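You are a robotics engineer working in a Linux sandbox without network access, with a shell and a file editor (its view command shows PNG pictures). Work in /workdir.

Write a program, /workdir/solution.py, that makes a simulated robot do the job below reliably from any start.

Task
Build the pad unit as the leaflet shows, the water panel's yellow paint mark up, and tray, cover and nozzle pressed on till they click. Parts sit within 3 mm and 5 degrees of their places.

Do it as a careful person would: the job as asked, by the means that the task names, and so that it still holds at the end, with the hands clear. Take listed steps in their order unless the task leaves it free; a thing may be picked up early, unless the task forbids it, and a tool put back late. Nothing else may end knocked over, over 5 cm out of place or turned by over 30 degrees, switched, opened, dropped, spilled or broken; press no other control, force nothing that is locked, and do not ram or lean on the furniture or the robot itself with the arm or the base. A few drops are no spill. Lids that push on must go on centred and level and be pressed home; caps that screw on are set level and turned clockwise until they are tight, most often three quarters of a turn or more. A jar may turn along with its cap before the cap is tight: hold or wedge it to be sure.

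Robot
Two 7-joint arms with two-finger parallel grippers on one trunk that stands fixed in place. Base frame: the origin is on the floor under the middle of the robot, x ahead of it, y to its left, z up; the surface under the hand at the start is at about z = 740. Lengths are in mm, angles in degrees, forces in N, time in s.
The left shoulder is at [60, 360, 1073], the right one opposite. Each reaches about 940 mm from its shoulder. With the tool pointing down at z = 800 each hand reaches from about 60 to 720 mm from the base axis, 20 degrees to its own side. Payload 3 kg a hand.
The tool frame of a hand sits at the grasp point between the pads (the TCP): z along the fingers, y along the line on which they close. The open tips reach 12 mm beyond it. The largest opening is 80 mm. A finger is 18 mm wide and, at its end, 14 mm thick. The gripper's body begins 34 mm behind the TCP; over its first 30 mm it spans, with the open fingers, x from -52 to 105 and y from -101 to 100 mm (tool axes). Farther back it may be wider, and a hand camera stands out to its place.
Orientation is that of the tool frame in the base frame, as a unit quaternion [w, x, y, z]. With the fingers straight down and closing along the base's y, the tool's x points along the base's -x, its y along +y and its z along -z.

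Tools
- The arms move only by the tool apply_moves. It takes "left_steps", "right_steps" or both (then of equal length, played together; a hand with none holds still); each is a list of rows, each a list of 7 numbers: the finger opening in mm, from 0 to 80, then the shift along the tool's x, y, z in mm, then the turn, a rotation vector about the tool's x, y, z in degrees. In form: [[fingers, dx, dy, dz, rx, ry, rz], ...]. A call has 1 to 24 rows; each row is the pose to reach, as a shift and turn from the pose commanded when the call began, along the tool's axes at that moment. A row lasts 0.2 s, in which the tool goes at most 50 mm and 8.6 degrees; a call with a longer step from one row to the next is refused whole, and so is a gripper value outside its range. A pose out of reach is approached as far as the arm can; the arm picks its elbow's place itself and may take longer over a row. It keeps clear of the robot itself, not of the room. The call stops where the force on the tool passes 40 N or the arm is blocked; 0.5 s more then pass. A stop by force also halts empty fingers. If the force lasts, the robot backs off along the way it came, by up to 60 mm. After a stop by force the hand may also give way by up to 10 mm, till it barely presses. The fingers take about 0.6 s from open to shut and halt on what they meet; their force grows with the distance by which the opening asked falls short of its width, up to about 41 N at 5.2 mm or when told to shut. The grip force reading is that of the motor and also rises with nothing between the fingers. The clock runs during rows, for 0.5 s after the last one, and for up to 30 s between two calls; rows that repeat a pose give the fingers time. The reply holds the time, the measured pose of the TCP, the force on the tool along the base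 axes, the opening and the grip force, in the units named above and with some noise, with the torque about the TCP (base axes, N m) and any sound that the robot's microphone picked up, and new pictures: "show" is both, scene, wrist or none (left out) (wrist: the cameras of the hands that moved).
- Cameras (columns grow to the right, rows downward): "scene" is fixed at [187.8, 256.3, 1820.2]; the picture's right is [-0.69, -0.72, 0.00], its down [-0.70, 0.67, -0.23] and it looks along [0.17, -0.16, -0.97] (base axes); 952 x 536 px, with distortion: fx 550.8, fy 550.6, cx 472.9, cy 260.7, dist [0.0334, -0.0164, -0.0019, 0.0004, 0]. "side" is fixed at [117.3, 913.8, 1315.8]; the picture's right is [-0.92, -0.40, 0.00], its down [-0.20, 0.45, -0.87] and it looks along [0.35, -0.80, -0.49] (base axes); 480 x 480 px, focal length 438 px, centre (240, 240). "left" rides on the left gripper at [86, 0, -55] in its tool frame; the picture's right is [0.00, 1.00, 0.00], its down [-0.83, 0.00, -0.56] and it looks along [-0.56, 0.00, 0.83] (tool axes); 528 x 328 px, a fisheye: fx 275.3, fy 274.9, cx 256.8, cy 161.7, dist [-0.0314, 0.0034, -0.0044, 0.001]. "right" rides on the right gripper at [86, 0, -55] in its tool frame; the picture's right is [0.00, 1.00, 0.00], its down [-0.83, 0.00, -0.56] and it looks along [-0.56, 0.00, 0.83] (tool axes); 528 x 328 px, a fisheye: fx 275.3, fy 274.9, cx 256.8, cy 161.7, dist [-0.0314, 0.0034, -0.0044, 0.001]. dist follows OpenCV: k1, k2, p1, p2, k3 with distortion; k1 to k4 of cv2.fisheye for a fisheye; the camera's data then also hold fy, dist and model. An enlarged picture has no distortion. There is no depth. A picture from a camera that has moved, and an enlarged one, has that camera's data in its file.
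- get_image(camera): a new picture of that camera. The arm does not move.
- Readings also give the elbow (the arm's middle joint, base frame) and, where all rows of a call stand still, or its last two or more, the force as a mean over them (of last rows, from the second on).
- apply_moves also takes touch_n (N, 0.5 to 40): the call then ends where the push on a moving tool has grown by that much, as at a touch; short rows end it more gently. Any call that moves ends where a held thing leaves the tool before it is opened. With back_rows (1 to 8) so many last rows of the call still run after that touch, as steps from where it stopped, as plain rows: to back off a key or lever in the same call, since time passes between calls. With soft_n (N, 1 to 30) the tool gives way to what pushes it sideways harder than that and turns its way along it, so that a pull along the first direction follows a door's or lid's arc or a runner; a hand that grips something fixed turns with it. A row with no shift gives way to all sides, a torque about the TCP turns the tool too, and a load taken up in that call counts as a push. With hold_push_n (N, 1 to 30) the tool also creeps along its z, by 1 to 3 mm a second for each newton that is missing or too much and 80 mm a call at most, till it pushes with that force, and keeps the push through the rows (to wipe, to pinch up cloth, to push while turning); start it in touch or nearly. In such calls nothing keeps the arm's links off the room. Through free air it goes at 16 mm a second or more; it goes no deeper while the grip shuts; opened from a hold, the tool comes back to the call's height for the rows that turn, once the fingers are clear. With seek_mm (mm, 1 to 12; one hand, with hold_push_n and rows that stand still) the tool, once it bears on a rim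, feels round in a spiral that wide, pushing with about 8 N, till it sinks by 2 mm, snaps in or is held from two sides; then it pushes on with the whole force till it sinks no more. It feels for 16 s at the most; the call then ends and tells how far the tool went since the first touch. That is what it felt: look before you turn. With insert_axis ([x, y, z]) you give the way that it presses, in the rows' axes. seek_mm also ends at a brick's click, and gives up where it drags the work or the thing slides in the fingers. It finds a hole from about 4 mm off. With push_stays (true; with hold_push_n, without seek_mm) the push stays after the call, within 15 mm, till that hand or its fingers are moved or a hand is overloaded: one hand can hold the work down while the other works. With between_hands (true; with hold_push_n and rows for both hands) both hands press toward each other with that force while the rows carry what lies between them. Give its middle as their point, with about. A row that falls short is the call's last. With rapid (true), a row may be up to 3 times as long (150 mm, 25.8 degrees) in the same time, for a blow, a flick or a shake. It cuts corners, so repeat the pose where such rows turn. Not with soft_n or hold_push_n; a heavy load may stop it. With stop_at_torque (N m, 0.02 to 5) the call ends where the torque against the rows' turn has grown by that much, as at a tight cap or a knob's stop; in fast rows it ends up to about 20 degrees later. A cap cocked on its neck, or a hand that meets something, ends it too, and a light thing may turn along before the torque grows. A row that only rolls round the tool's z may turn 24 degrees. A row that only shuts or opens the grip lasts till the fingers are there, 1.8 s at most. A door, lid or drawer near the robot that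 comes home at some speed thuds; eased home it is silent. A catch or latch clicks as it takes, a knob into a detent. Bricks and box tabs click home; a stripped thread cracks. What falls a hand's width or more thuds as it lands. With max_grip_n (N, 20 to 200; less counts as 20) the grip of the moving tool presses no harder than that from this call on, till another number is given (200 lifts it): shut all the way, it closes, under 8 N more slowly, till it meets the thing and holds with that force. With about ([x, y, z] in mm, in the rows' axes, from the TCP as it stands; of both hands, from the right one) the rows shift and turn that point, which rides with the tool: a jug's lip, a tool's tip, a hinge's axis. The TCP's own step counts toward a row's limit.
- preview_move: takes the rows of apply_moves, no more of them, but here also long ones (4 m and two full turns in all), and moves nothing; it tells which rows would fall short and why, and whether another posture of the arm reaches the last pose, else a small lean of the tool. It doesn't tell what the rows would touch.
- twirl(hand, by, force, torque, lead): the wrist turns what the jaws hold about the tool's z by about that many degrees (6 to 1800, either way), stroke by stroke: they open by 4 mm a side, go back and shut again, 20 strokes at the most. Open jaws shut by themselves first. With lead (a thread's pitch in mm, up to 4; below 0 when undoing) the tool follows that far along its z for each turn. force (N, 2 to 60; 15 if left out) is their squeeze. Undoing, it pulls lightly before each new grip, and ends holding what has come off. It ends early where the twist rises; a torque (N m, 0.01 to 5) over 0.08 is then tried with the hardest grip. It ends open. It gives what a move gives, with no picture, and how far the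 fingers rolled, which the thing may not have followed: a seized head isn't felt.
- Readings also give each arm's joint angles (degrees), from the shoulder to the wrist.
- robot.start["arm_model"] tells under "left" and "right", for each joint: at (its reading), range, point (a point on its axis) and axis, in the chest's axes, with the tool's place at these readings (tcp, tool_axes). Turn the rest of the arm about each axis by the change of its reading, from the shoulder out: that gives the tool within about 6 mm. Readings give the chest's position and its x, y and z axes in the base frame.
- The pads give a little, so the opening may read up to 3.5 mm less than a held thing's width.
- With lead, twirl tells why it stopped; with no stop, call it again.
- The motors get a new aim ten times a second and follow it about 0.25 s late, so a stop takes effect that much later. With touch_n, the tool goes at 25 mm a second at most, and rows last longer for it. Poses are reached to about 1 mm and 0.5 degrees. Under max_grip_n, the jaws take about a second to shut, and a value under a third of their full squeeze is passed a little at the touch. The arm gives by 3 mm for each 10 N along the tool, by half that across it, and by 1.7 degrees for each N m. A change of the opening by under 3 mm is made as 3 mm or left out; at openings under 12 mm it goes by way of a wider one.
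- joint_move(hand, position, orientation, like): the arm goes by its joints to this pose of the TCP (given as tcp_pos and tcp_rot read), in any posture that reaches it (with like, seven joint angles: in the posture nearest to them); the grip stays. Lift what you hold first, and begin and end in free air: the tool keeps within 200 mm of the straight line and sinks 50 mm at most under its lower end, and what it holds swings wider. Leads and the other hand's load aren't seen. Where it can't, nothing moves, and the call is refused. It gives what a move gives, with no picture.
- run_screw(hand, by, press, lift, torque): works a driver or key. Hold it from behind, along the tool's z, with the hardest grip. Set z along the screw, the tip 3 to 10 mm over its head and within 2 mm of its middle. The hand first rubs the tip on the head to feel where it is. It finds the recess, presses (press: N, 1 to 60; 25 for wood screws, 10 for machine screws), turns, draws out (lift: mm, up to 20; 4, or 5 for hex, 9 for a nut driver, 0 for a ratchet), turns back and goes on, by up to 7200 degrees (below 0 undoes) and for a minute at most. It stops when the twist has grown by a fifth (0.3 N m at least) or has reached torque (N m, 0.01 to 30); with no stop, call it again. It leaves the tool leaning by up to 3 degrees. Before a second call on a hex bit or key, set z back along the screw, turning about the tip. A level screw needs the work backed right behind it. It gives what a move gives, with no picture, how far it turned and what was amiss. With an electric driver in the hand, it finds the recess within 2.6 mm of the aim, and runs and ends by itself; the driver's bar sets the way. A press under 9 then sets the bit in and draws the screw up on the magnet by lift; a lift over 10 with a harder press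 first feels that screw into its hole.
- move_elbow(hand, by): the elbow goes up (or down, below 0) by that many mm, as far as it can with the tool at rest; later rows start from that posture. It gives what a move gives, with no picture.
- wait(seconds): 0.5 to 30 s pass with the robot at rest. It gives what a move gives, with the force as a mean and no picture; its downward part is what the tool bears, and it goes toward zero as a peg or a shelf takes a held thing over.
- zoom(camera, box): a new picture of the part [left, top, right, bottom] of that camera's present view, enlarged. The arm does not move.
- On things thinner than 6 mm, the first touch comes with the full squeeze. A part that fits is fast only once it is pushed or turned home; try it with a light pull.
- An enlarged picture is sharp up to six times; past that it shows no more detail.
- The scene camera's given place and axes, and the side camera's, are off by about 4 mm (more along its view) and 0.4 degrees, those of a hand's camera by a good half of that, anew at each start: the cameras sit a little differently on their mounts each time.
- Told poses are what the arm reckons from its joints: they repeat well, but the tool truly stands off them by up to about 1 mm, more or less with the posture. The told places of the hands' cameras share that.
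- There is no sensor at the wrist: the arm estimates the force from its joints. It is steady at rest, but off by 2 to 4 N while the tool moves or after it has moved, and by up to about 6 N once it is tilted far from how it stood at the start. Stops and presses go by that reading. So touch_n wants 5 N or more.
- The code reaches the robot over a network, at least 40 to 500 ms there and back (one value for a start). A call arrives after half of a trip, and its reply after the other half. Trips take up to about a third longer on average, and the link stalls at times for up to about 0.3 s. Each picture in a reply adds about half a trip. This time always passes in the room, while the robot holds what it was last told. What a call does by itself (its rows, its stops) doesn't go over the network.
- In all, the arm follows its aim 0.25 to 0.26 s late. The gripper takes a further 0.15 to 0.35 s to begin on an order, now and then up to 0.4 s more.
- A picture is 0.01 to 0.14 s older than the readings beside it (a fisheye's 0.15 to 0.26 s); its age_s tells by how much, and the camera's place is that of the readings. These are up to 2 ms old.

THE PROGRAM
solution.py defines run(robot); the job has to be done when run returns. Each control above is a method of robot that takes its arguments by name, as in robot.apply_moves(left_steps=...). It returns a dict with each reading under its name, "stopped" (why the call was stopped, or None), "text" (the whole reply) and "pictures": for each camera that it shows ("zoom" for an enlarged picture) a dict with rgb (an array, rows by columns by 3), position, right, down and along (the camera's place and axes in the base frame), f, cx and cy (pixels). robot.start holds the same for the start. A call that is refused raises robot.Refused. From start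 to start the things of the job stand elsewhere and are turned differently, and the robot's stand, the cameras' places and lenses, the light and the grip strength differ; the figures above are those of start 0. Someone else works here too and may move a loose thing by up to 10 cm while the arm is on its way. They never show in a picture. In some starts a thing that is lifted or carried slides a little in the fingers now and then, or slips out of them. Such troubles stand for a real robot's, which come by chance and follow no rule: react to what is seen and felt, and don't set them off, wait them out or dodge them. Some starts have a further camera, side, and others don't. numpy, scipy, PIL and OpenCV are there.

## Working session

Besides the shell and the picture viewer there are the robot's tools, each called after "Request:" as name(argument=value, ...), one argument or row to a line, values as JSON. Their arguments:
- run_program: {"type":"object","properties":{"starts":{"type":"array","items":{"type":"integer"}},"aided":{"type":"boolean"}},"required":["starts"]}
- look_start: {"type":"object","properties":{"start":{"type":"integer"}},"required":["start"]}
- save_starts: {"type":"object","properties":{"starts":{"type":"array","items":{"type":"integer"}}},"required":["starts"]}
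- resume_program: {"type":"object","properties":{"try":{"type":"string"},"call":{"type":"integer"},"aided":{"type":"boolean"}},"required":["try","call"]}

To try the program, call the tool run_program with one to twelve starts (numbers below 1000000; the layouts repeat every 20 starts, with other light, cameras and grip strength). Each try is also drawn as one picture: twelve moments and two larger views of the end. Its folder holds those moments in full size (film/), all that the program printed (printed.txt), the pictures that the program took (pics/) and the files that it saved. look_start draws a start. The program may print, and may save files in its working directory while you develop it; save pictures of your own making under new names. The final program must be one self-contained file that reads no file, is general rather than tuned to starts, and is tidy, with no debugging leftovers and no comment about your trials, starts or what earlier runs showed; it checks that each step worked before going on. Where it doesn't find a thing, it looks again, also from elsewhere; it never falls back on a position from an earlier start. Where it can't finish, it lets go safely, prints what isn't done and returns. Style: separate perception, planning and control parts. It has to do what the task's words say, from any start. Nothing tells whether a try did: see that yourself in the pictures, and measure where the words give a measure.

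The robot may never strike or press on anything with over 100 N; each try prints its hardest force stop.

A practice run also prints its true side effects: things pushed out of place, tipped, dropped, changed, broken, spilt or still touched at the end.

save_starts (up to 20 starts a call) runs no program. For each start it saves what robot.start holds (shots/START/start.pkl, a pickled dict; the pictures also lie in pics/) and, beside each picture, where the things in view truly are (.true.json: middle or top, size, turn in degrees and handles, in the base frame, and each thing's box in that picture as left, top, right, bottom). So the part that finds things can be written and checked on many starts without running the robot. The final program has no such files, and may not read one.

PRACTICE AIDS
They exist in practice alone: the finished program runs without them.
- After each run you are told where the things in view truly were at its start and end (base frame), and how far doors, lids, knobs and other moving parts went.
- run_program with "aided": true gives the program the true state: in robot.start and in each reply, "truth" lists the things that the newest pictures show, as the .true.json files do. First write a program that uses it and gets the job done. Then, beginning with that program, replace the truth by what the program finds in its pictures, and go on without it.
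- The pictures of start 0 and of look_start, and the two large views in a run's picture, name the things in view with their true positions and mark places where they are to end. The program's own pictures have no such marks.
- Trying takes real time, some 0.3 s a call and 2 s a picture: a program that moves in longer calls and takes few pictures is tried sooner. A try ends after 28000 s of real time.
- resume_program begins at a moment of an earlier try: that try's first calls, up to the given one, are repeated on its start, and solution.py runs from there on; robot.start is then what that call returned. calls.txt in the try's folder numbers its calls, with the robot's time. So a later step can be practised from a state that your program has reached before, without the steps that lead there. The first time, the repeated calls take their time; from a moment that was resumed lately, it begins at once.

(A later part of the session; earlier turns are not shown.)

```bash
cd /workdir && ls && wc -l src/*.py && ls runs | tail -15 && ls runs/025_start34
```

```text
__pycache__
build.sh
dev
last.sh
lg.sh
log.txt
pics
runs
shots
solution.py
src
start0
tl.sh
v
    33 src/00_head.py
   158 src/10_geometry.py
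   106 src/25_robot.py
    68 src/28_outline.py
   100 src/29_shapes.py
   161 src/30_kit.py
   166 src/38_world.py
   284 src/42_fit.py
   100 src/44_search.py
   205 src/46_eyes.py
   250 src/50_planning.py
   186 src/60_control.py
   435 src/70_job.py
  2252 total
024_start37
024_start38
024_start39
025_start34
025_start36
025_start40
025_start41
025_start42
025_start43
025_start44
025_start45
025_start46
025_start47
025_start48
025_start49
calls.txt
dev.pkl
film
film.png
log.txt
pics
printed.txt
solution.py
```

```bash
cd /workdir && cat src/00_head.py src/10_geometry.py src/25_robot.py src/29_shapes.py src/30_kit.py
```

```text
"""Builds the pad unit in the leaflet's order: strainer, frame, water panel, tray, cover, nozzle.

The file holds, in this order: geometry, the models of the kit and the robot, perception,
planning, control, and the steps of the job.
"""

import heapq
import itertools
from contextlib import suppress
from dataclasses import dataclass, field, replace

import cv2
import numpy as np
from scipy import ndimage
from scipy.spatial.transform import Rotation


class Trouble(Exception):
    """Something did not go as it should; the step is begun afresh."""


class Slip(Trouble):
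    """A part has slipped out of the fingers."""

    def __init__(self, part):
        super().__init__(f"the {part.name} slipped out of the fingers")
        self.part = part


class Refusal(Trouble):
    """A move cannot be made, and nothing has been touched."""


# ==================================================================================================
# Geometry. Poses are 4 x 4 matrices, lengths are in mm and angles in degrees.
# ==================================================================================================

X, Y, Z = np.eye(3)


def unit(v):
    v = np.asarray(v, float)
    return v / np.maximum(np.linalg.norm(v, axis=-1, keepdims=True), 1e-9)


def pose(position=(0, 0, 0), rotation=np.eye(3)):
    T = np.eye(4)
    T[:3, :3], T[:3, 3] = rotation, position
    return T


def shift(x=0.0, y=0.0, z=0.0):
    return pose((x, y, z))


def turn(axis, angle):
    return pose(rotation=Rotation.from_rotvec(unit(axis) * np.radians(angle)).as_matrix())


def axes(z, y):
    """The turn that has this z axis, and its y axis as near to y as can be."""
    z = unit(z)
    y = unit(y - z * np.dot(y, z))
    return pose(rotation=np.column_stack([np.cross(y, z), y, z]))


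def inv(T):
    return pose(-T[:3, :3].T @ T[:3, 3], T[:3, :3].T)


def apply(T, points):
    return np.asarray(points, float) @ T[:3, :3].T + T[:3, 3]


def twist(T):
    """The shift and the rotation vector of a pose, as six numbers."""
    return np.r_[T[:3, 3], Rotation.from_matrix(T[:3, :3]).as_rotvec(degrees=True)]


def from_twist(v):
    return pose(v[:3], Rotation.from_rotvec(v[3:], degrees=True).as_matrix())


def apart(A, B):
    """The distance and the angle between two poses."""
    v = twist(inv(A) @ B)
    return np.linalg.norm(v[:3]), np.linalg.norm(v[3:])


def between(A, B, fraction):
    return A @ from_twist(twist(inv(A) @ B) * fraction)


def angle_between(a, b):
    return np.degrees(np.arccos(np.clip(unit(a) @ unit(b), -1, 1)))


def direction(heading, elevation=0.0):
    h, e = np.radians([heading, elevation])
    return np.array([np.cos(h) * np.cos(e), np.sin(h) * np.cos(e), np.sin(e)])


def span(limits):
    """A pair of limits; a single number stands for minus and plus that."""
    return np.array(sorted(limits) if np.ndim(limits) else (-limits, limits), float)


class Solids:
    """A set of boxes, each given by the pose of its middle and half its three lengths."""

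    def __init__(self, poses=(), half=()):
        self.poses = np.reshape(poses, (-1, 4, 4))
        self.half = np.reshape(half, (-1, 3))

    def __add__(self, other):
        return Solids(np.r_[self.poses, other.poses], np.r_[self.half, other.half])

    def at(self, T):
        return Solids(T @ self.poses, self.half)

    def mirrored(self, *normals):
        """These boxes together with their mirror images."""
        solids = self
        for normal in normals:
            flip = pose(rotation=np.eye(3) - 2 * np.outer(normal, normal))
            solids = solids + Solids(flip @ solids.poses @ flip, solids.half)
        return solids

    def grown(self, by):
        return Solids(self.poses, self.half + by)

    @property
    def corners(self):
        signs = np.array(list(itertools.product((-1, 1), repeat=3)))
        return np.concatenate([apply(T, signs * half) for T, half in zip(self.poses, self.half)])

    @property
    def middle(self):
        """A level frame at the middle of the boxes."""
        return pose((self.corners.min(0) + self.corners.max(0)) / 2)

    def _local(self, points):
        """The points' coordinates in each box's axes, by axis, box and point."""
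        ways = self.poses[:, :3, :3].transpose(2, 0, 1)
        return ways @ points.T - (ways * self.poses[:, :3, 3]).sum(2, keepdims=True)

    def distances(self, points):
        """How far each point (columns) lies outside each box (rows)."""
        out = np.abs(self._local(points)) - self.half.T[..., None]
        return np.sqrt((np.maximum(out, 0) ** 2).sum(0)) + np.minimum(out.max(0), 0)

    def clearance(self, moving, poses, enough):
        """The gap to the moving boxes at each of their poses, by separating axes, up to `enough`."""
        if len(poses) > 200:
            return np.concatenate([self.clearance(moving, poses[i:i + 200], enough) for i in range(0, len(poses), 200)])
        placed = (np.asarray(poses)[:, None] @ moving.poses).reshape(-1, 4, 4)
        half = np.tile(moving.half, (len(poses), 1))
        a, b = np.nonzero(self.distances(placed[:, :3, 3]) - np.linalg.norm(half, axis=1) < enough)
        own, other = self.poses[a, :3, :3].swapaxes(1, 2), placed[b, :3, :3].swapaxes(1, 2)
        offset = placed[b, :3, 3] - self.poses[a, :3, 3]
        crossed = np.cross(own[:, :, None], other[:, None]).reshape(-1, 9, 3) + 1e-7 * own[:, :1]
        ways = unit(np.concatenate([own, other, crossed, offset[:, None]], 1))
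        gaps = (np.abs(ways @ offset[..., None])
                - np.abs(ways @ own.swapaxes(1, 2)) @ self.half[a, :, None]
                - np.abs(ways @ other.swapaxes(1, 2)) @ half[b, :, None]).max((1, 2))
        least = np.full(len(poses), float(enough))
        np.minimum.at(least, b // len(moving.half), gaps)
        return least

    def hide(self, eye, points, skin=0.7):
        """Which of these points lie behind or inside a box, seen from the eye."""
        start = self._local(eye[None])
        way = self._local(points) - start
        way[np.abs(way) < 1e-9] = 1e-9
        half = np.maximum(self.half - skin, 0.1).T[..., None]
        a, b = (-half - start) / way, (half - start) / way
        enter, leave = np.minimum(a, b).max(0), np.maximum(a, b).min(0)
        return ((enter < leave) & (enter > 0) & (enter < 1)).any(0)


def box(x, y, z):
    limits = np.array([span(x), span(y), span(z)])
    return Solids(pose(limits.mean(1)), (limits[:, 1] - limits[:, 0]) / 2)


def cylinder(radius, z):
    """An upright cylinder, as four boxes that make up an octagon."""
    bar = box(0.96 * radius, 0.4 * radius, z)
    return sum((bar.at(turn(Z, angle)) for angle in (45, 90, 135)), bar)


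# ==================================================================================================
# The model of the robot
# ==================================================================================================

DOWN = axes(-Z, Y)
CAMERA_MOUNT = shift(86, 0, -55) @ axes((-0.5628, 0, 0.8266), np.array([-0.8266, 0, -0.5628]))
FINGER_TIP = 12.0
GRIPPER_BODY = (box(22, 102, (-150, -34)) + box(33, 40, (-108, -70)) + cylinder(46, (-150, -108))
                + box((-53, -30), 17, (-80, -43))
                + box((75, 110), 13, (-81, -46)) + box((30, 80), 6, (-112, -66)))
ROBOT_STAND = (box((-250, 200), 520, (0, 745)) + box((-250, -80), 80, (0, 2000))
               + box((-90, 150), (260, 460), (740, 1130)).mirrored(Y))


def gripper_solids(opening):
    finger = box(9, (0, 14), (-8, FINGER_TIP)) + box(10, (3, 20), (-21, -8)) + box(11, (6, 26), (-34, -21))
    return GRIPPER_BODY + finger.at(shift(y=opening / 2)).mirrored(Y)


def closing_solids(opening):
    """The gripper, with the room that its fingers sweep as they close."""
    return gripper_solids(opening) + box(9, opening / 2, (-8, FINGER_TIP))


class Arm:
    """The kinematics of one arm. Each method works on many postures at once."""

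    EASY = np.array([0, 0, 0, 115, 0, 70, 0.0])
    RADII = np.array([70, 70, 70, 85, 60, 60, 50, 40, 42, 54, 54, 50, 48, 48, 48.0])

    def __init__(self, start, name):
        model = start["arm_model"][name]
        chest = pose(start["chest position"], np.array(start["chest axes"]).T)
        self.at = np.array(model["at"])
        self.low, self.high = np.array(model["range"]).T
        self.points = apply(chest, model["point"])
        self.axes = unit(model["axis"]) @ chest[:3, :3].T
        self.tool = chest @ pose(model["tcp"]) @ axes(model["tool_axes"][2], np.array(model["tool_axes"][1]))
        self.cross = np.cross(np.eye(3)[None], self.axes[:, None])
        self.middle = np.r_[self.EASY[:6], (self.low[6] + self.high[6]) / 2]

    def forward(self, q):
        """The tool's pose, and a point on each joint's axis with that axis."""
        angle = np.radians(q - self.at)[..., None, None]
        turns = np.eye(3) + np.sin(angle) * self.cross + (1 - np.cos(angle)) * (self.cross @ self.cross)
        links = np.tile(np.eye(4), (len(q), 7, 1, 1))
        links[..., :3, :3] = turns
        links[..., :3, 3] = self.points - (turns @ self.points[..., None])[..., 0]
        for joint in range(1, 7):
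            links[:, joint] = links[:, joint - 1] @ links[:, joint]
        points = (links[..., :3, :3] @ self.points[..., None])[..., 0] + links[..., :3, 3]
        return links[:, 6] @ self.tool, points, (links[..., :3, :3] @ self.axes[..., None])[..., 0]

    def margin(self, q):
        """How far the joints are from their limits; a stretched elbow counts as one."""
        return np.minimum(np.minimum(q - self.low, self.high - q).min(1), q[:, 3] - 35)

    def strain(self, q):
        """How contorted the postures are."""
        return (((q - self.middle) / [150, 90, 70, 120, 110, 70, 170]) ** 2).sum(1)

    def solve(self, targets, seeds, rounds=12, easy=False):
        """Postures that reach the targets, and their margins (-90 where there is none).

        They are the nearest to the seeds, as the robot finds them on a straight move, or, if
        `easy`, those with the elbow on top."""
        q = np.array(np.broadcast_to(seeds, (len(targets), 7)), float)
        for left in range(rounds, -1, -1):
            tool, points, ways = self.forward(q)
            turns = targets[:, :3, :3] @ tool[:, :3, :3].swapaxes(1, 2)
            error = np.c_[(targets - tool)[:, :3, 3] / 300, Rotation.from_matrix(turns).as_rotvec()]
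            if not left:
                break
            J = np.concatenate([np.cross(ways, tool[:, None, :3, 3] - points) / 300, ways], 2).swapaxes(1, 2)
            inverse = np.linalg.solve(J @ J.swapaxes(1, 2) + 5e-4 * np.eye(6), J).swapaxes(1, 2)
            pull = np.zeros_like(q)
            if easy and left > 6:
                pull[:, 2] = -0.7 * np.radians(q[:, 2])
            step = np.degrees(pull + (inverse @ (error[..., None] - J @ pull[..., None]))[..., 0])
            q += step * np.minimum(1, 20 / np.abs(step).max(1, keepdims=True).clip(1e-9))
            if easy:
                q[:, 6] = (q[:, 6] - self.middle[6] + 180) % 360 - 180 + self.middle[6]
            q[:, :6] = q[:, :6].clip(self.low[:6], self.high[:6])
        return q, np.where(np.linalg.norm(error, axis=1) < 0.003, self.margin(q), -90.0)

    def swivelled(self, q, angle):
        """The postures with the elbow swung round the line from the shoulder to the wrist."""
        points, sense = self.forward(q)[1], np.sign(self.axes[0, 2])
        swing = Rotation.from_rotvec(unit(points[:, 4] - points[:, 1]) * angle, degrees=True)
        shoulder = Rotation.from_euler("ZYZ", q[:, :3] * [sense, 1, sense], degrees=True)
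        one = (swing * shoulder).as_euler("ZYZ", degrees=True) * [sense, 1, sense]
        other = (one * [1, -1, 1] + [360, 180, 360]) % 360 - 180
        return np.c_[np.where(np.abs(one[:, 2:]) < 90, one, other), q[:, 3:]]

    def balls(self, q):
        """The middles of the balls, of sizes RADII, that cover the arm's links."""
        tool, points, ways = self.forward(q)
        shoulder, elbow, wrist = points[:, 1], points[:, 3], points[:, 4]
        along = ways[:, 4] * np.sign((ways[:, 4] * (wrist - elbow)).sum(1, keepdims=True))
        upper = [shoulder + (points[:, 2] - shoulder) * share for share in (0, 0.35, 0.7)]
        lower = [wrist - along * back - ways[:, 5] * aside
                 for back, aside in ((330, 0), (260, 0), (200, 40), (140, 70), (70, 80), (0, 70), (0, 15), (0, -15))]
        head = [tool[:, :3, 3] - tool[:, :3, 2] * back for back in (155, 200, 245)]
        return np.stack(upper + [elbow] + lower + head, 1)


LIGHT, WARM = 0, 1
BLACK = colour((-9, -0.25), (-0.85, -0.2))


def board_outline():
    return Outline(box(*BOARD_SIZE, (-1, 0)), [], colour=colour(warm=0.22))


def pads_outline(opening):
    corners = np.array([(7.2, 0, 10.6), (7.4, 9.8, 10.6), (9.55, 8.8, -4.7), (-7.7, 7.65, -6.1), (-9.1, -0.15, -5.2)])
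    corners[:, 1] += opening / 2
    edges = mirrored([straight(a, b, 5) for a, b in zip(corners, corners[1:])], Y)
    return Outline(box((-7, 5), (opening / 2, opening / 2 + 7), (-3, 10)).mirrored(Y), edges)


def base_outline():
    post = (box(36, (110, 145.3), (5, 45)) + box(36, (137, 145.3), (45, 101))
            + box((29.7, 36), (122, 145.3), (45, 101)).mirrored(X)
            + box(36, (142, 145.3), (101, 105)) + box((33.5, 36), (122, 145.3), (101, 105)).mirrored(X))
    pan = box(49, 157, (0, 6)) + box((47.2, 50), 156, (0, 35)).mirrored(X) + box(46, (157.2, 160), (0, 35)).mirrored(Y)
    along = (chain((35.9, 145.4, 35), (35.9, 145.4, 104.6), (35.8, 122, 104.6), (35.8, 122, 45.2), (35.7, 110, 45.2),
                   (35.7, 110, 6))
             + chain((29.7, 137, 45), (29.7, 122, 45), (29.7, 122, 100.5), (29.7, 137, 100.5), (29.7, 137, 45))
             + [straight((x, 0, z), (x, 148, z)) for x, z in ((49.7, 35.1), (47.2, 35), (50, 2.2))])
    across = [straight((-x, y, z), (x, y, z)) for x, y, z in (
        (36, 145.4, 104.7), (29.7, 137.1, 99.8), (29.7, 137.3, 45.3), (36, 110, 45), (36, 110, 6), (38, 159.8, 35))]
    drain = [circle(23.7, 15), circle(19.7, 13.8), circle(10.8, 6)]
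    return Outline(pan + post.mirrored(Y), mirrored(along, X, Y) + mirrored(across, Y) + drain)


def strainer_outline():
    rings = [circle(18.8, 23.4), circle(15.6, 23.8), circle(18.1, 0.4)]
    return Outline(cylinder(18.6, (0, 24)), rings, [barrel(18.6, 2, 22.5, 19.1)], colour(warm=(-9, -0.83)))


def frame_outline():
    web = box((0, 26.4), 1.1, (-1, 289.3)).at(shift(y=135.1) @ turn(Z, -12.4))
    leg = web + box((26, 28.5), (122, 134.3), (-1, 285.5)) + box((24.3, 26), (122, 124), (0, 230))
    trough = box((23.5, 25.8), 122, (-1, 22)) + box((25.8, 28.4), 122, (1, 13))
    ribs = box(23.5, (38.4, 41.2), (0, 16.7)) + box(23.5, (93.3, 96), (0, 16.7))
    floor = box(24, 129, (-1, 1)) + box(19, 70, (-3.5, 0)) + box(19, 35, (-6, 0)) + cylinder(7.7, (-19.7, 0))
    body = leg.mirrored(X, Y) + trough.mirrored(X) + ribs.mirrored(Y) + floor
    flange = np.array([(24.3, 122, 0), (26, 122, 0), (27.4, 122.2, 0), (28.3, 123.5, 0), (28.6, 127, 0), (28.5, 131, 0),
                       (28.1, 133, 0), (26.7, 134.5, 0), (26, 134.4, 0)])
    bars = [bar(flange, 230 * Z), bar(flange[1:] + 240 * Z, 45.5 * Z),
            bar([(26, 122, 285.4), (28.4, 122, 285.4), (27.2, 122, 275)], 12 * Y),
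            bar([(0, 134, 289.3), (0, 136.1, 289.3), (0, 135, 280)], (25.5, -5.6, 0)),
            bar([(23.5, 0, 22), (25.8, 0, 21.8), (28.6, 0, 11), (28.7, 0, 4), (28, 0, 1), (26.5, 0, -0.8), (21, 0, -1)], 121.5 * Y)]
    rims = [straight((-22, y, 16.7), (22, y, 16.7)) for y in (38.4, 41.2, 93.3, 96)]
    ridges = [straight((0, y, 0), (0, y, 289), 30) for y in (133.9, 136.2)]
    ends = chain((26.5, 123, -0.9), (26.5, 134, -0.9)) + chain((18.4, 100, -1.5), (18.4, 8, -7.8))
    return Outline(body, mirrored(ends, X, Y) + mirrored(rims + ridges, Y) + [circle(8.1, -19.6, count=6)],
                   mirrored(bars, X, Y) + [barrel(8.1, -19.3, -8)], BLACK, tone=-1)


def panel_outline():
    x, y, z = 20.5, 126.5, 123
    edges = (mirrored([straight((x, y, -z), (x, y, z), 36)], X, Y) + mirrored([straight((x, -y, z), (x, y, z), 36)], X, Z)
             + mirrored([straight((-x, y, z), (x, y, z), 45)], Y, Z))
    return Outline(box(x, y, z), edges, (), colour(warm=(-0.6, -0.18), rough=(0.45, 9)), ragged=True,
                   token=([straight((side, -45, z - 5), (side, 45, z - 5), 99)[0] for side in (-x, 0, x)], WARM),
                   reversible=True)


def tray_outline():
    tubes = np.arange(-2.5, 3) * 37.7
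    body = (box((20.5, 22), 126.6, (-38.5, 0)).mirrored(X) + box((20.5, 22), 120.3, (-50, -38)).mirrored(X)
            + box(20.5, (125.2, 126.6), (-27, 0)).mirrored(Y) + box(20.5, 125.5, (-26.8, -24.8))
            + box((-35, -22), 112, (-1.8, 0)) + box((22, 35), (3.5, 112), (-1.8, 0)).mirrored(Y)
            + box(16.3, (126.6, 131), (-2.6, -0.8)).mirrored(Y))
    body = sum((box(7, (y - 7, y + 7), (-25, -15.5)) for y in tubes), body)
    corner = (chain((22, 112, -0.3), (22, 126.6, -0.3), (22.5, 126.8, -38.5), (22.5, 120.2, -38.5), (22.7, 120.2, -49.7),
                    (22.7, 0, -49.7))
              + chain((20.6, 0, -0.2), (20.6, 125, -0.2)) + chain((20.5, 0, -24.8), (20.5, 125, -24.8)))
    end = [straight((-x, y, z), (x, y, z)) for x, y, z in ((20.5, 125.3, -24.9), (20.5, 125.4, -0.4), (22, 126.8, -27))]
    lips = [bar([(35.05, 4, -0.6), (34.6, 4, 0), (35, 4, -1.6), (28, 4, -0.9)], 108 * Y),
            bar([(22, 112.1, -0.3), (22, 112.1, -1.6), (22, 100, -0.9)], 13 * X)]
    tab = bar([(-16.3, 131, -0.9), (-16.3, 131, -2.5), (-16.3, 128.5, -1.7)], 32.6 * X)
    notch = mirrored([straight((23, 3.3, -0.3), (35, 3.3, -0.3))], Y)
    edges = mirrored(corner, X, Y) + mirrored(end, Y) + notch + [circle(8.5, -24.7, y, 6) for y in tubes]
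    return Outline(body, edges, mirrored(lips, X, Y) + mirrored([tab], Y), BLACK, tone=-1,
                   token=([straight((x, -9, 0), (x, 9, 0))[0] for x in (27, 29, 31)], LIGHT), reversible=True)


def cover_outline():
    body = box(23.1, 126.6, (-20, -17)) + box((18, 20), 110, (-27, -20)).mirrored(X) + cylinder(13.7, (-17.2, 0))
    plate = (mirrored([straight((23.1, -122, z), (23.1, 122, z)) for z in (-17.2, -19.7)], X)
             + mirrored([straight((-18, 126.6, z), (18, 126.6, z)) for z in (-17.2, -19.7)], Y))
    rings = [circle(13.5, -0.7), circle(7.3, -0.1), circle(5.75, -2.3, count=8), circle(13.9, -17.2)]
    return Outline(body, plate + rings, [barrel(13.9, -16.5, -1.5, 13.7)], colour((0.3, 9), (-0.7, -0.25)), tone=1)


def nozzle_outline():
    body = cylinder(5.5, (-16, 0)) + cylinder(10.8, (0, 12)) + cylinder(8.5, (12, 26)) + cylinder(7.3, (26, 30))
    rings = [circle(radius, z, count=6) for radius, z in ((4.3, -15.9), (10.3, 0), (10.5, 12), (8.2, 25.8), (7.15, 30))]
    nut = bar([11.5 * direction(angle) + 0.8 * Z for angle in range(30, 360, 60)], 10.4 * Z)
    return Outline(body, rings, [barrel(5.4, -14.5, -0.5), nut, barrel(8.4, 12.5, 25.5), barrel(7.3, 26.5, 29.5)],
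                   colour(warm=(0.1, 9), green=(0.075, 9)), token=([straight((0, 0, 18), (0, 0, 31))[0]], WARM))


# ==================================================================================================
# The model of the kit. Each part's own axes are those that it has in the finished unit: z up,
# y along the base, x to the base's far side.
# ==================================================================================================

BOARD_TOP = 752.0
BASE_ON_BOARD = shift(60, -45)
BOARD_SIZE = np.array([170.0, 420.0])
BOARD_FIXTURES = (box(52, (21, 34), (0, 30)).mirrored(Y).at(shift(0, -360))
                  + cylinder(12.5, (0, 18)).at(shift(-20, -265))
                  + box((30, 62), (135, 172), (0, 12)).mirrored(X, Y).at(BASE_ON_BOARD))
# The bench, and the room beyond the board's edges, which is left to whatever stands there.
KEEP_OUT = (box((-250, 900), 1200, (-100, -12)) + box((190, 900), 1200, (0, 265))
            + box((460, 900), 1200, (0, 1200)) + box((30, 900), (-1200, -432), (0, 145)))


@dataclass
class Grasp:
    tool: np.ndarray      # the tool's pose in the part's axes
    width: float
    opening: float
    cost: float = 0.0
    aside: float = 0.0    # the wide open hand stands off by this, and one finger draws the part in
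    exact: bool = True    # if not, the part may turn as the fingers close, and end up narrower
    second: bool = False  # it is for a part that already stands in the unit

    def stance(self, taking):
        """The tool's pose in the part's axes and the opening, on taking the part or leaving it."""
        if taking and self.aside:
            return self.tool @ shift(y=self.aside), 80
        return self.tool, self.opening


@dataclass(eq=False, repr=False)
class Part:
    name: str
    solids: Solids
    outline: Outline
    rests: tuple = (pose(),)      # how it may lie on the board, the usual way first
    seat: np.ndarray = field(default_factory=pose)      # its place in the base's axes
    turns: tuple = (0,)           # the turns about z that leave it the same
    foot: tuple = (0, 0, 0)       # a corner with which it enters the unit
    depth: float = 0.0            # how far above its seat it first meets the unit
    play: tuple = (0.2, 0.2)      # how loosely it sits there, along x and y
    clicks: bool = False
    grasps: list = ()             # to mount it
    spare_grasps: list = ()       # only to move it to where there is more room
    second_grasps: list = ()      # for the other hand, where one cannot take it all the way
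    pushes: list = ()             # to press it home with the fingertips

    @property
    def feet(self):
        return np.array([(x, y, 1) for x in (-1, 1) for y in (-1, 1)]) * self.foot


def nearest_turn(part, T, other):
    """Of the poses that look the same as T, the one nearest to the other."""
    return max((T @ turn(Z, angle) for angle in part.turns), key=lambda same: np.sum(same[:3, :3] * other[:3, :3]))


def alike(part, T, other, distance, angle):
    return bool(np.less(apart(nearest_turn(part, T, other), other), (distance, angle)).all())


def grasp_family(point, approach, closing, width, play, tilts=(0,), cost=0.0, flipped=0.0):
    """Grasps at a point, tilted about the closing line; `flipped` prices the camera's other side."""
    straight = pose(point) @ axes(approach, closing)
    return [Grasp(straight @ turn(Y, tilt) @ turn(Z, flip), width, min(width + 2 * play, 80),
                  cost + abs(tilt) / 15 + extra)
            for tilt in tilts for flip, extra in ((0, 0), (180, flipped)) if extra is not None]


def base_part():
    pan = box(50, 160, (0, 6)) + box((47, 50), 160, (0, 35)).mirrored(X) + box(50, (157, 160), (0, 35)).mirrored(Y)
    post = (box(36, (110, 145.5), (0, 45)) + box(36, (137, 145.5), (0, 105))
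            + box((29.7, 36), (122, 145.5), (0, 105)).mirrored(X))
    return Part("base", pan + post.mirrored(Y), base_outline(), turns=(0, 180))


def strainer_part():
    tilts = (0, -12, 12, -20, 20, -28, 28)
    grasps = [grasp for aside, play in ((0, 8), (0, 4), (-4, 4), (4, 4))
              for grasp in grasp_family((aside, 0, 24), -Z, Y, 38, play, tilts, abs(aside) / 3 + (8 - play) / 4, None)]
    spare = []
    for forward in (0, -2, 2):
        spare += grasp_family((2 * forward, 0, 24), -Z, Y, 38, 4, range(-45, 46, 5), abs(forward) / 3, None)
        for side in (-1, 1):
            by_wall = grasp_family((forward, 16 * side, 23), -Z, Y, 5, 3, range(-25, 26, 5), 1 + abs(forward) / 3, None)
            spare += by_wall + [replace(grasp, aside=31 * side, cost=grasp.cost + 1) for grasp in by_wall]
    spare = [replace(grasp, exact=False) for grasp in spare]
    rests = (pose(), shift(12, 0, 19) @ axes(-X, Y))
    return Part("strainer", cylinder(19, (0, 24)), strainer_outline(), rests, shift(z=6), tuple(range(0, 360, 10)),
                depth=9, play=(1, 1), grasps=grasps, spare_grasps=spare)


def frame_part():
    leg = box(28.5, (129.5, 136), (-1, 289.3)) + box((24.5, 28.5), (122, 134.5), (-1, 285.5)).mirrored(X)
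    solids = leg.mirrored(Y) + box(28.5, 133, (-1, 22)) + box(19, 70, (-7, 0)) + box(8, 8, (-20, 0))
    grasps = [grasp for side in (-1, 1)
              for grasp in grasp_family((-23, side * 128.3, 112), X, -Y, 12.3, 14, (0, -15, 15), flipped=1.0)]
    return Part("frame", solids, frame_outline(), (shift(-135, 0, 28.4) @ turn(Y, 90),), shift(z=46), foot=(28, 135, -1),
                depth=60, play=(1.2, 1.2), grasps=grasps, spare_grasps=grasps)


def panel_part():
    grasps = grasp_family((0, -106.5, 60), Y, X, 41, 14, flipped=2.0)
    second = [replace(grasp, second=True) for along in (0, -35, 35, -70, 70)
              for grasp in grasp_family((0, along, 113), -Z, X, 41, 12, (0, -12, 12, -22, 22), cost=abs(along) / 35)]
    return Part("panel", box(20.5, 126.5, 123), panel_outline(), (shift(z=126.5) @ axes(-X, -Z),), shift(z=186),
                (0, 180), (20, 126, -123), depth=272, play=(3, 1.5), grasps=grasps, second_grasps=second)


def tray_part():
    solids = box(22.3, 127, (-50, 0)) + box(35.5, 113, (-2, 0)) + box(16.5, 132, (-2, 0))
    across = [grasp for along in (-20, 20) for grasp in grasp_family((0, along, 1), -Z, X, 70.5, 5, (0, -12, 12))]
    by_wall = [grasp for side, along in itertools.product((-28, 28), (-20, 20))
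               for grasp in grasp_family((side, along, 1), -Z, X, 15, 4, (0, -12, 12))]
    return Part("tray", solids, tray_outline(), (shift(z=50),), shift(z=338), foot=(22, 120, -50), depth=47, clicks=True,
                grasps=across, spare_grasps=by_wall, pushes=grasp_family((0, 18, FINGER_TIP), -Z, X, 44, 0, (0, -12, 12)))


def cover_part():
    solids = box(23, 127, (-20, -17)) + box(20, 112, (-27, -20)) + cylinder(13.8, (-17, 0))
    grasps = [grasp for angle in (0, 90, 45, -45)
              for grasp in grasp_family((0, 0, -1), -Z, direction(angle), 27, 9, (0, -12, 12), cost=abs(angle) / 60)]
    pushes = [grasp for angle in (0, 90)
              for grasp in grasp_family((0, 0, FINGER_TIP), -Z, direction(angle), 0, 0, (0, -12, 12))]
    return Part("cover", solids, cover_outline(), (shift(z=27),), shift(z=358), (0, 180), (20, 110, -27), depth=8,
                clicks=True, grasps=grasps, spare_grasps=grasps, pushes=pushes)


def nozzle_part():
    solids = cylinder(5.4, (-16, 0)) + cylinder(11, (0, 12)) + cylinder(8.4, (12, 30))
    grasps = [grasp for (tilt, height), play in itertools.product(((0, 3), (12, 4.5), (22, 5.5)), (7, 3.5))
              for grasp in grasp_family((height, 0, 22), -X, Y, 16.5, play, (-tilt,), (7 - play) / 4, flipped=3.0)]
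    slants = [(np.array([0, np.cos(a), np.sin(a)]), max(22.0, 46 * abs(np.sin(a)) + 14 * abs(np.cos(a))))
              for a in np.radians([0, -15, 15, -30, 30, -45, 45, -75, 75, 90])]
    spare = [grasp for (closing, width), tilt, forward, height
             in itertools.product(slants, range(-50, 51, 5), (0, -4, 4), (3, 6))
             for grasp in grasp_family((height + min(abs(tilt) / 8, 2), 0, 7) + forward * np.cross(X, closing), -X,
                                       closing, round(width), 4, (tilt,),
                                       3 * abs(closing[1] * closing[2]) + (abs(forward) + height - 3) / 6)]
    spare = [replace(grasp, exact=False) for grasp in spare]
    pushes = [grasp for angle in (0, 90)
              for grasp in grasp_family((0, 0, 30 + FINGER_TIP), -Z, direction(angle), 0, 0, (0, -12, 12))]
    return Part("nozzle", solids, nozzle_outline(), (shift(7, 0, 10) @ axes(-X, Y),), shift(z=358),
                tuple(range(0, 360, 60)), (0, 0, -16), depth=16, clicks=True, grasps=grasps, spare_grasps=spare, pushes=pushes)


BOARD = Part("board", box(*BOARD_SIZE, (-12, 0)), board_outline(), turns=(0, 180))
BASE, STRAINER, FRAME, PANEL = base_part(), strainer_part(), frame_part(), panel_part()
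TRAY, COVER, NOZZLE = tray_part(), cover_part(), nozzle_part()
ORDER = (STRAINER, FRAME, PANEL, TRAY, COVER, NOZZLE)
SUPPORT = {STRAINER: BASE, FRAME: BASE, PANEL: FRAME, TRAY: FRAME, COVER: TRAY, NOZZLE: COVER}


def bearers_of(part):
    """The parts by which a part's seat is known."""
    return [SUPPORT[part], *([SUPPORT[SUPPORT[part]]] if SUPPORT[part] in SUPPORT else [])]
```

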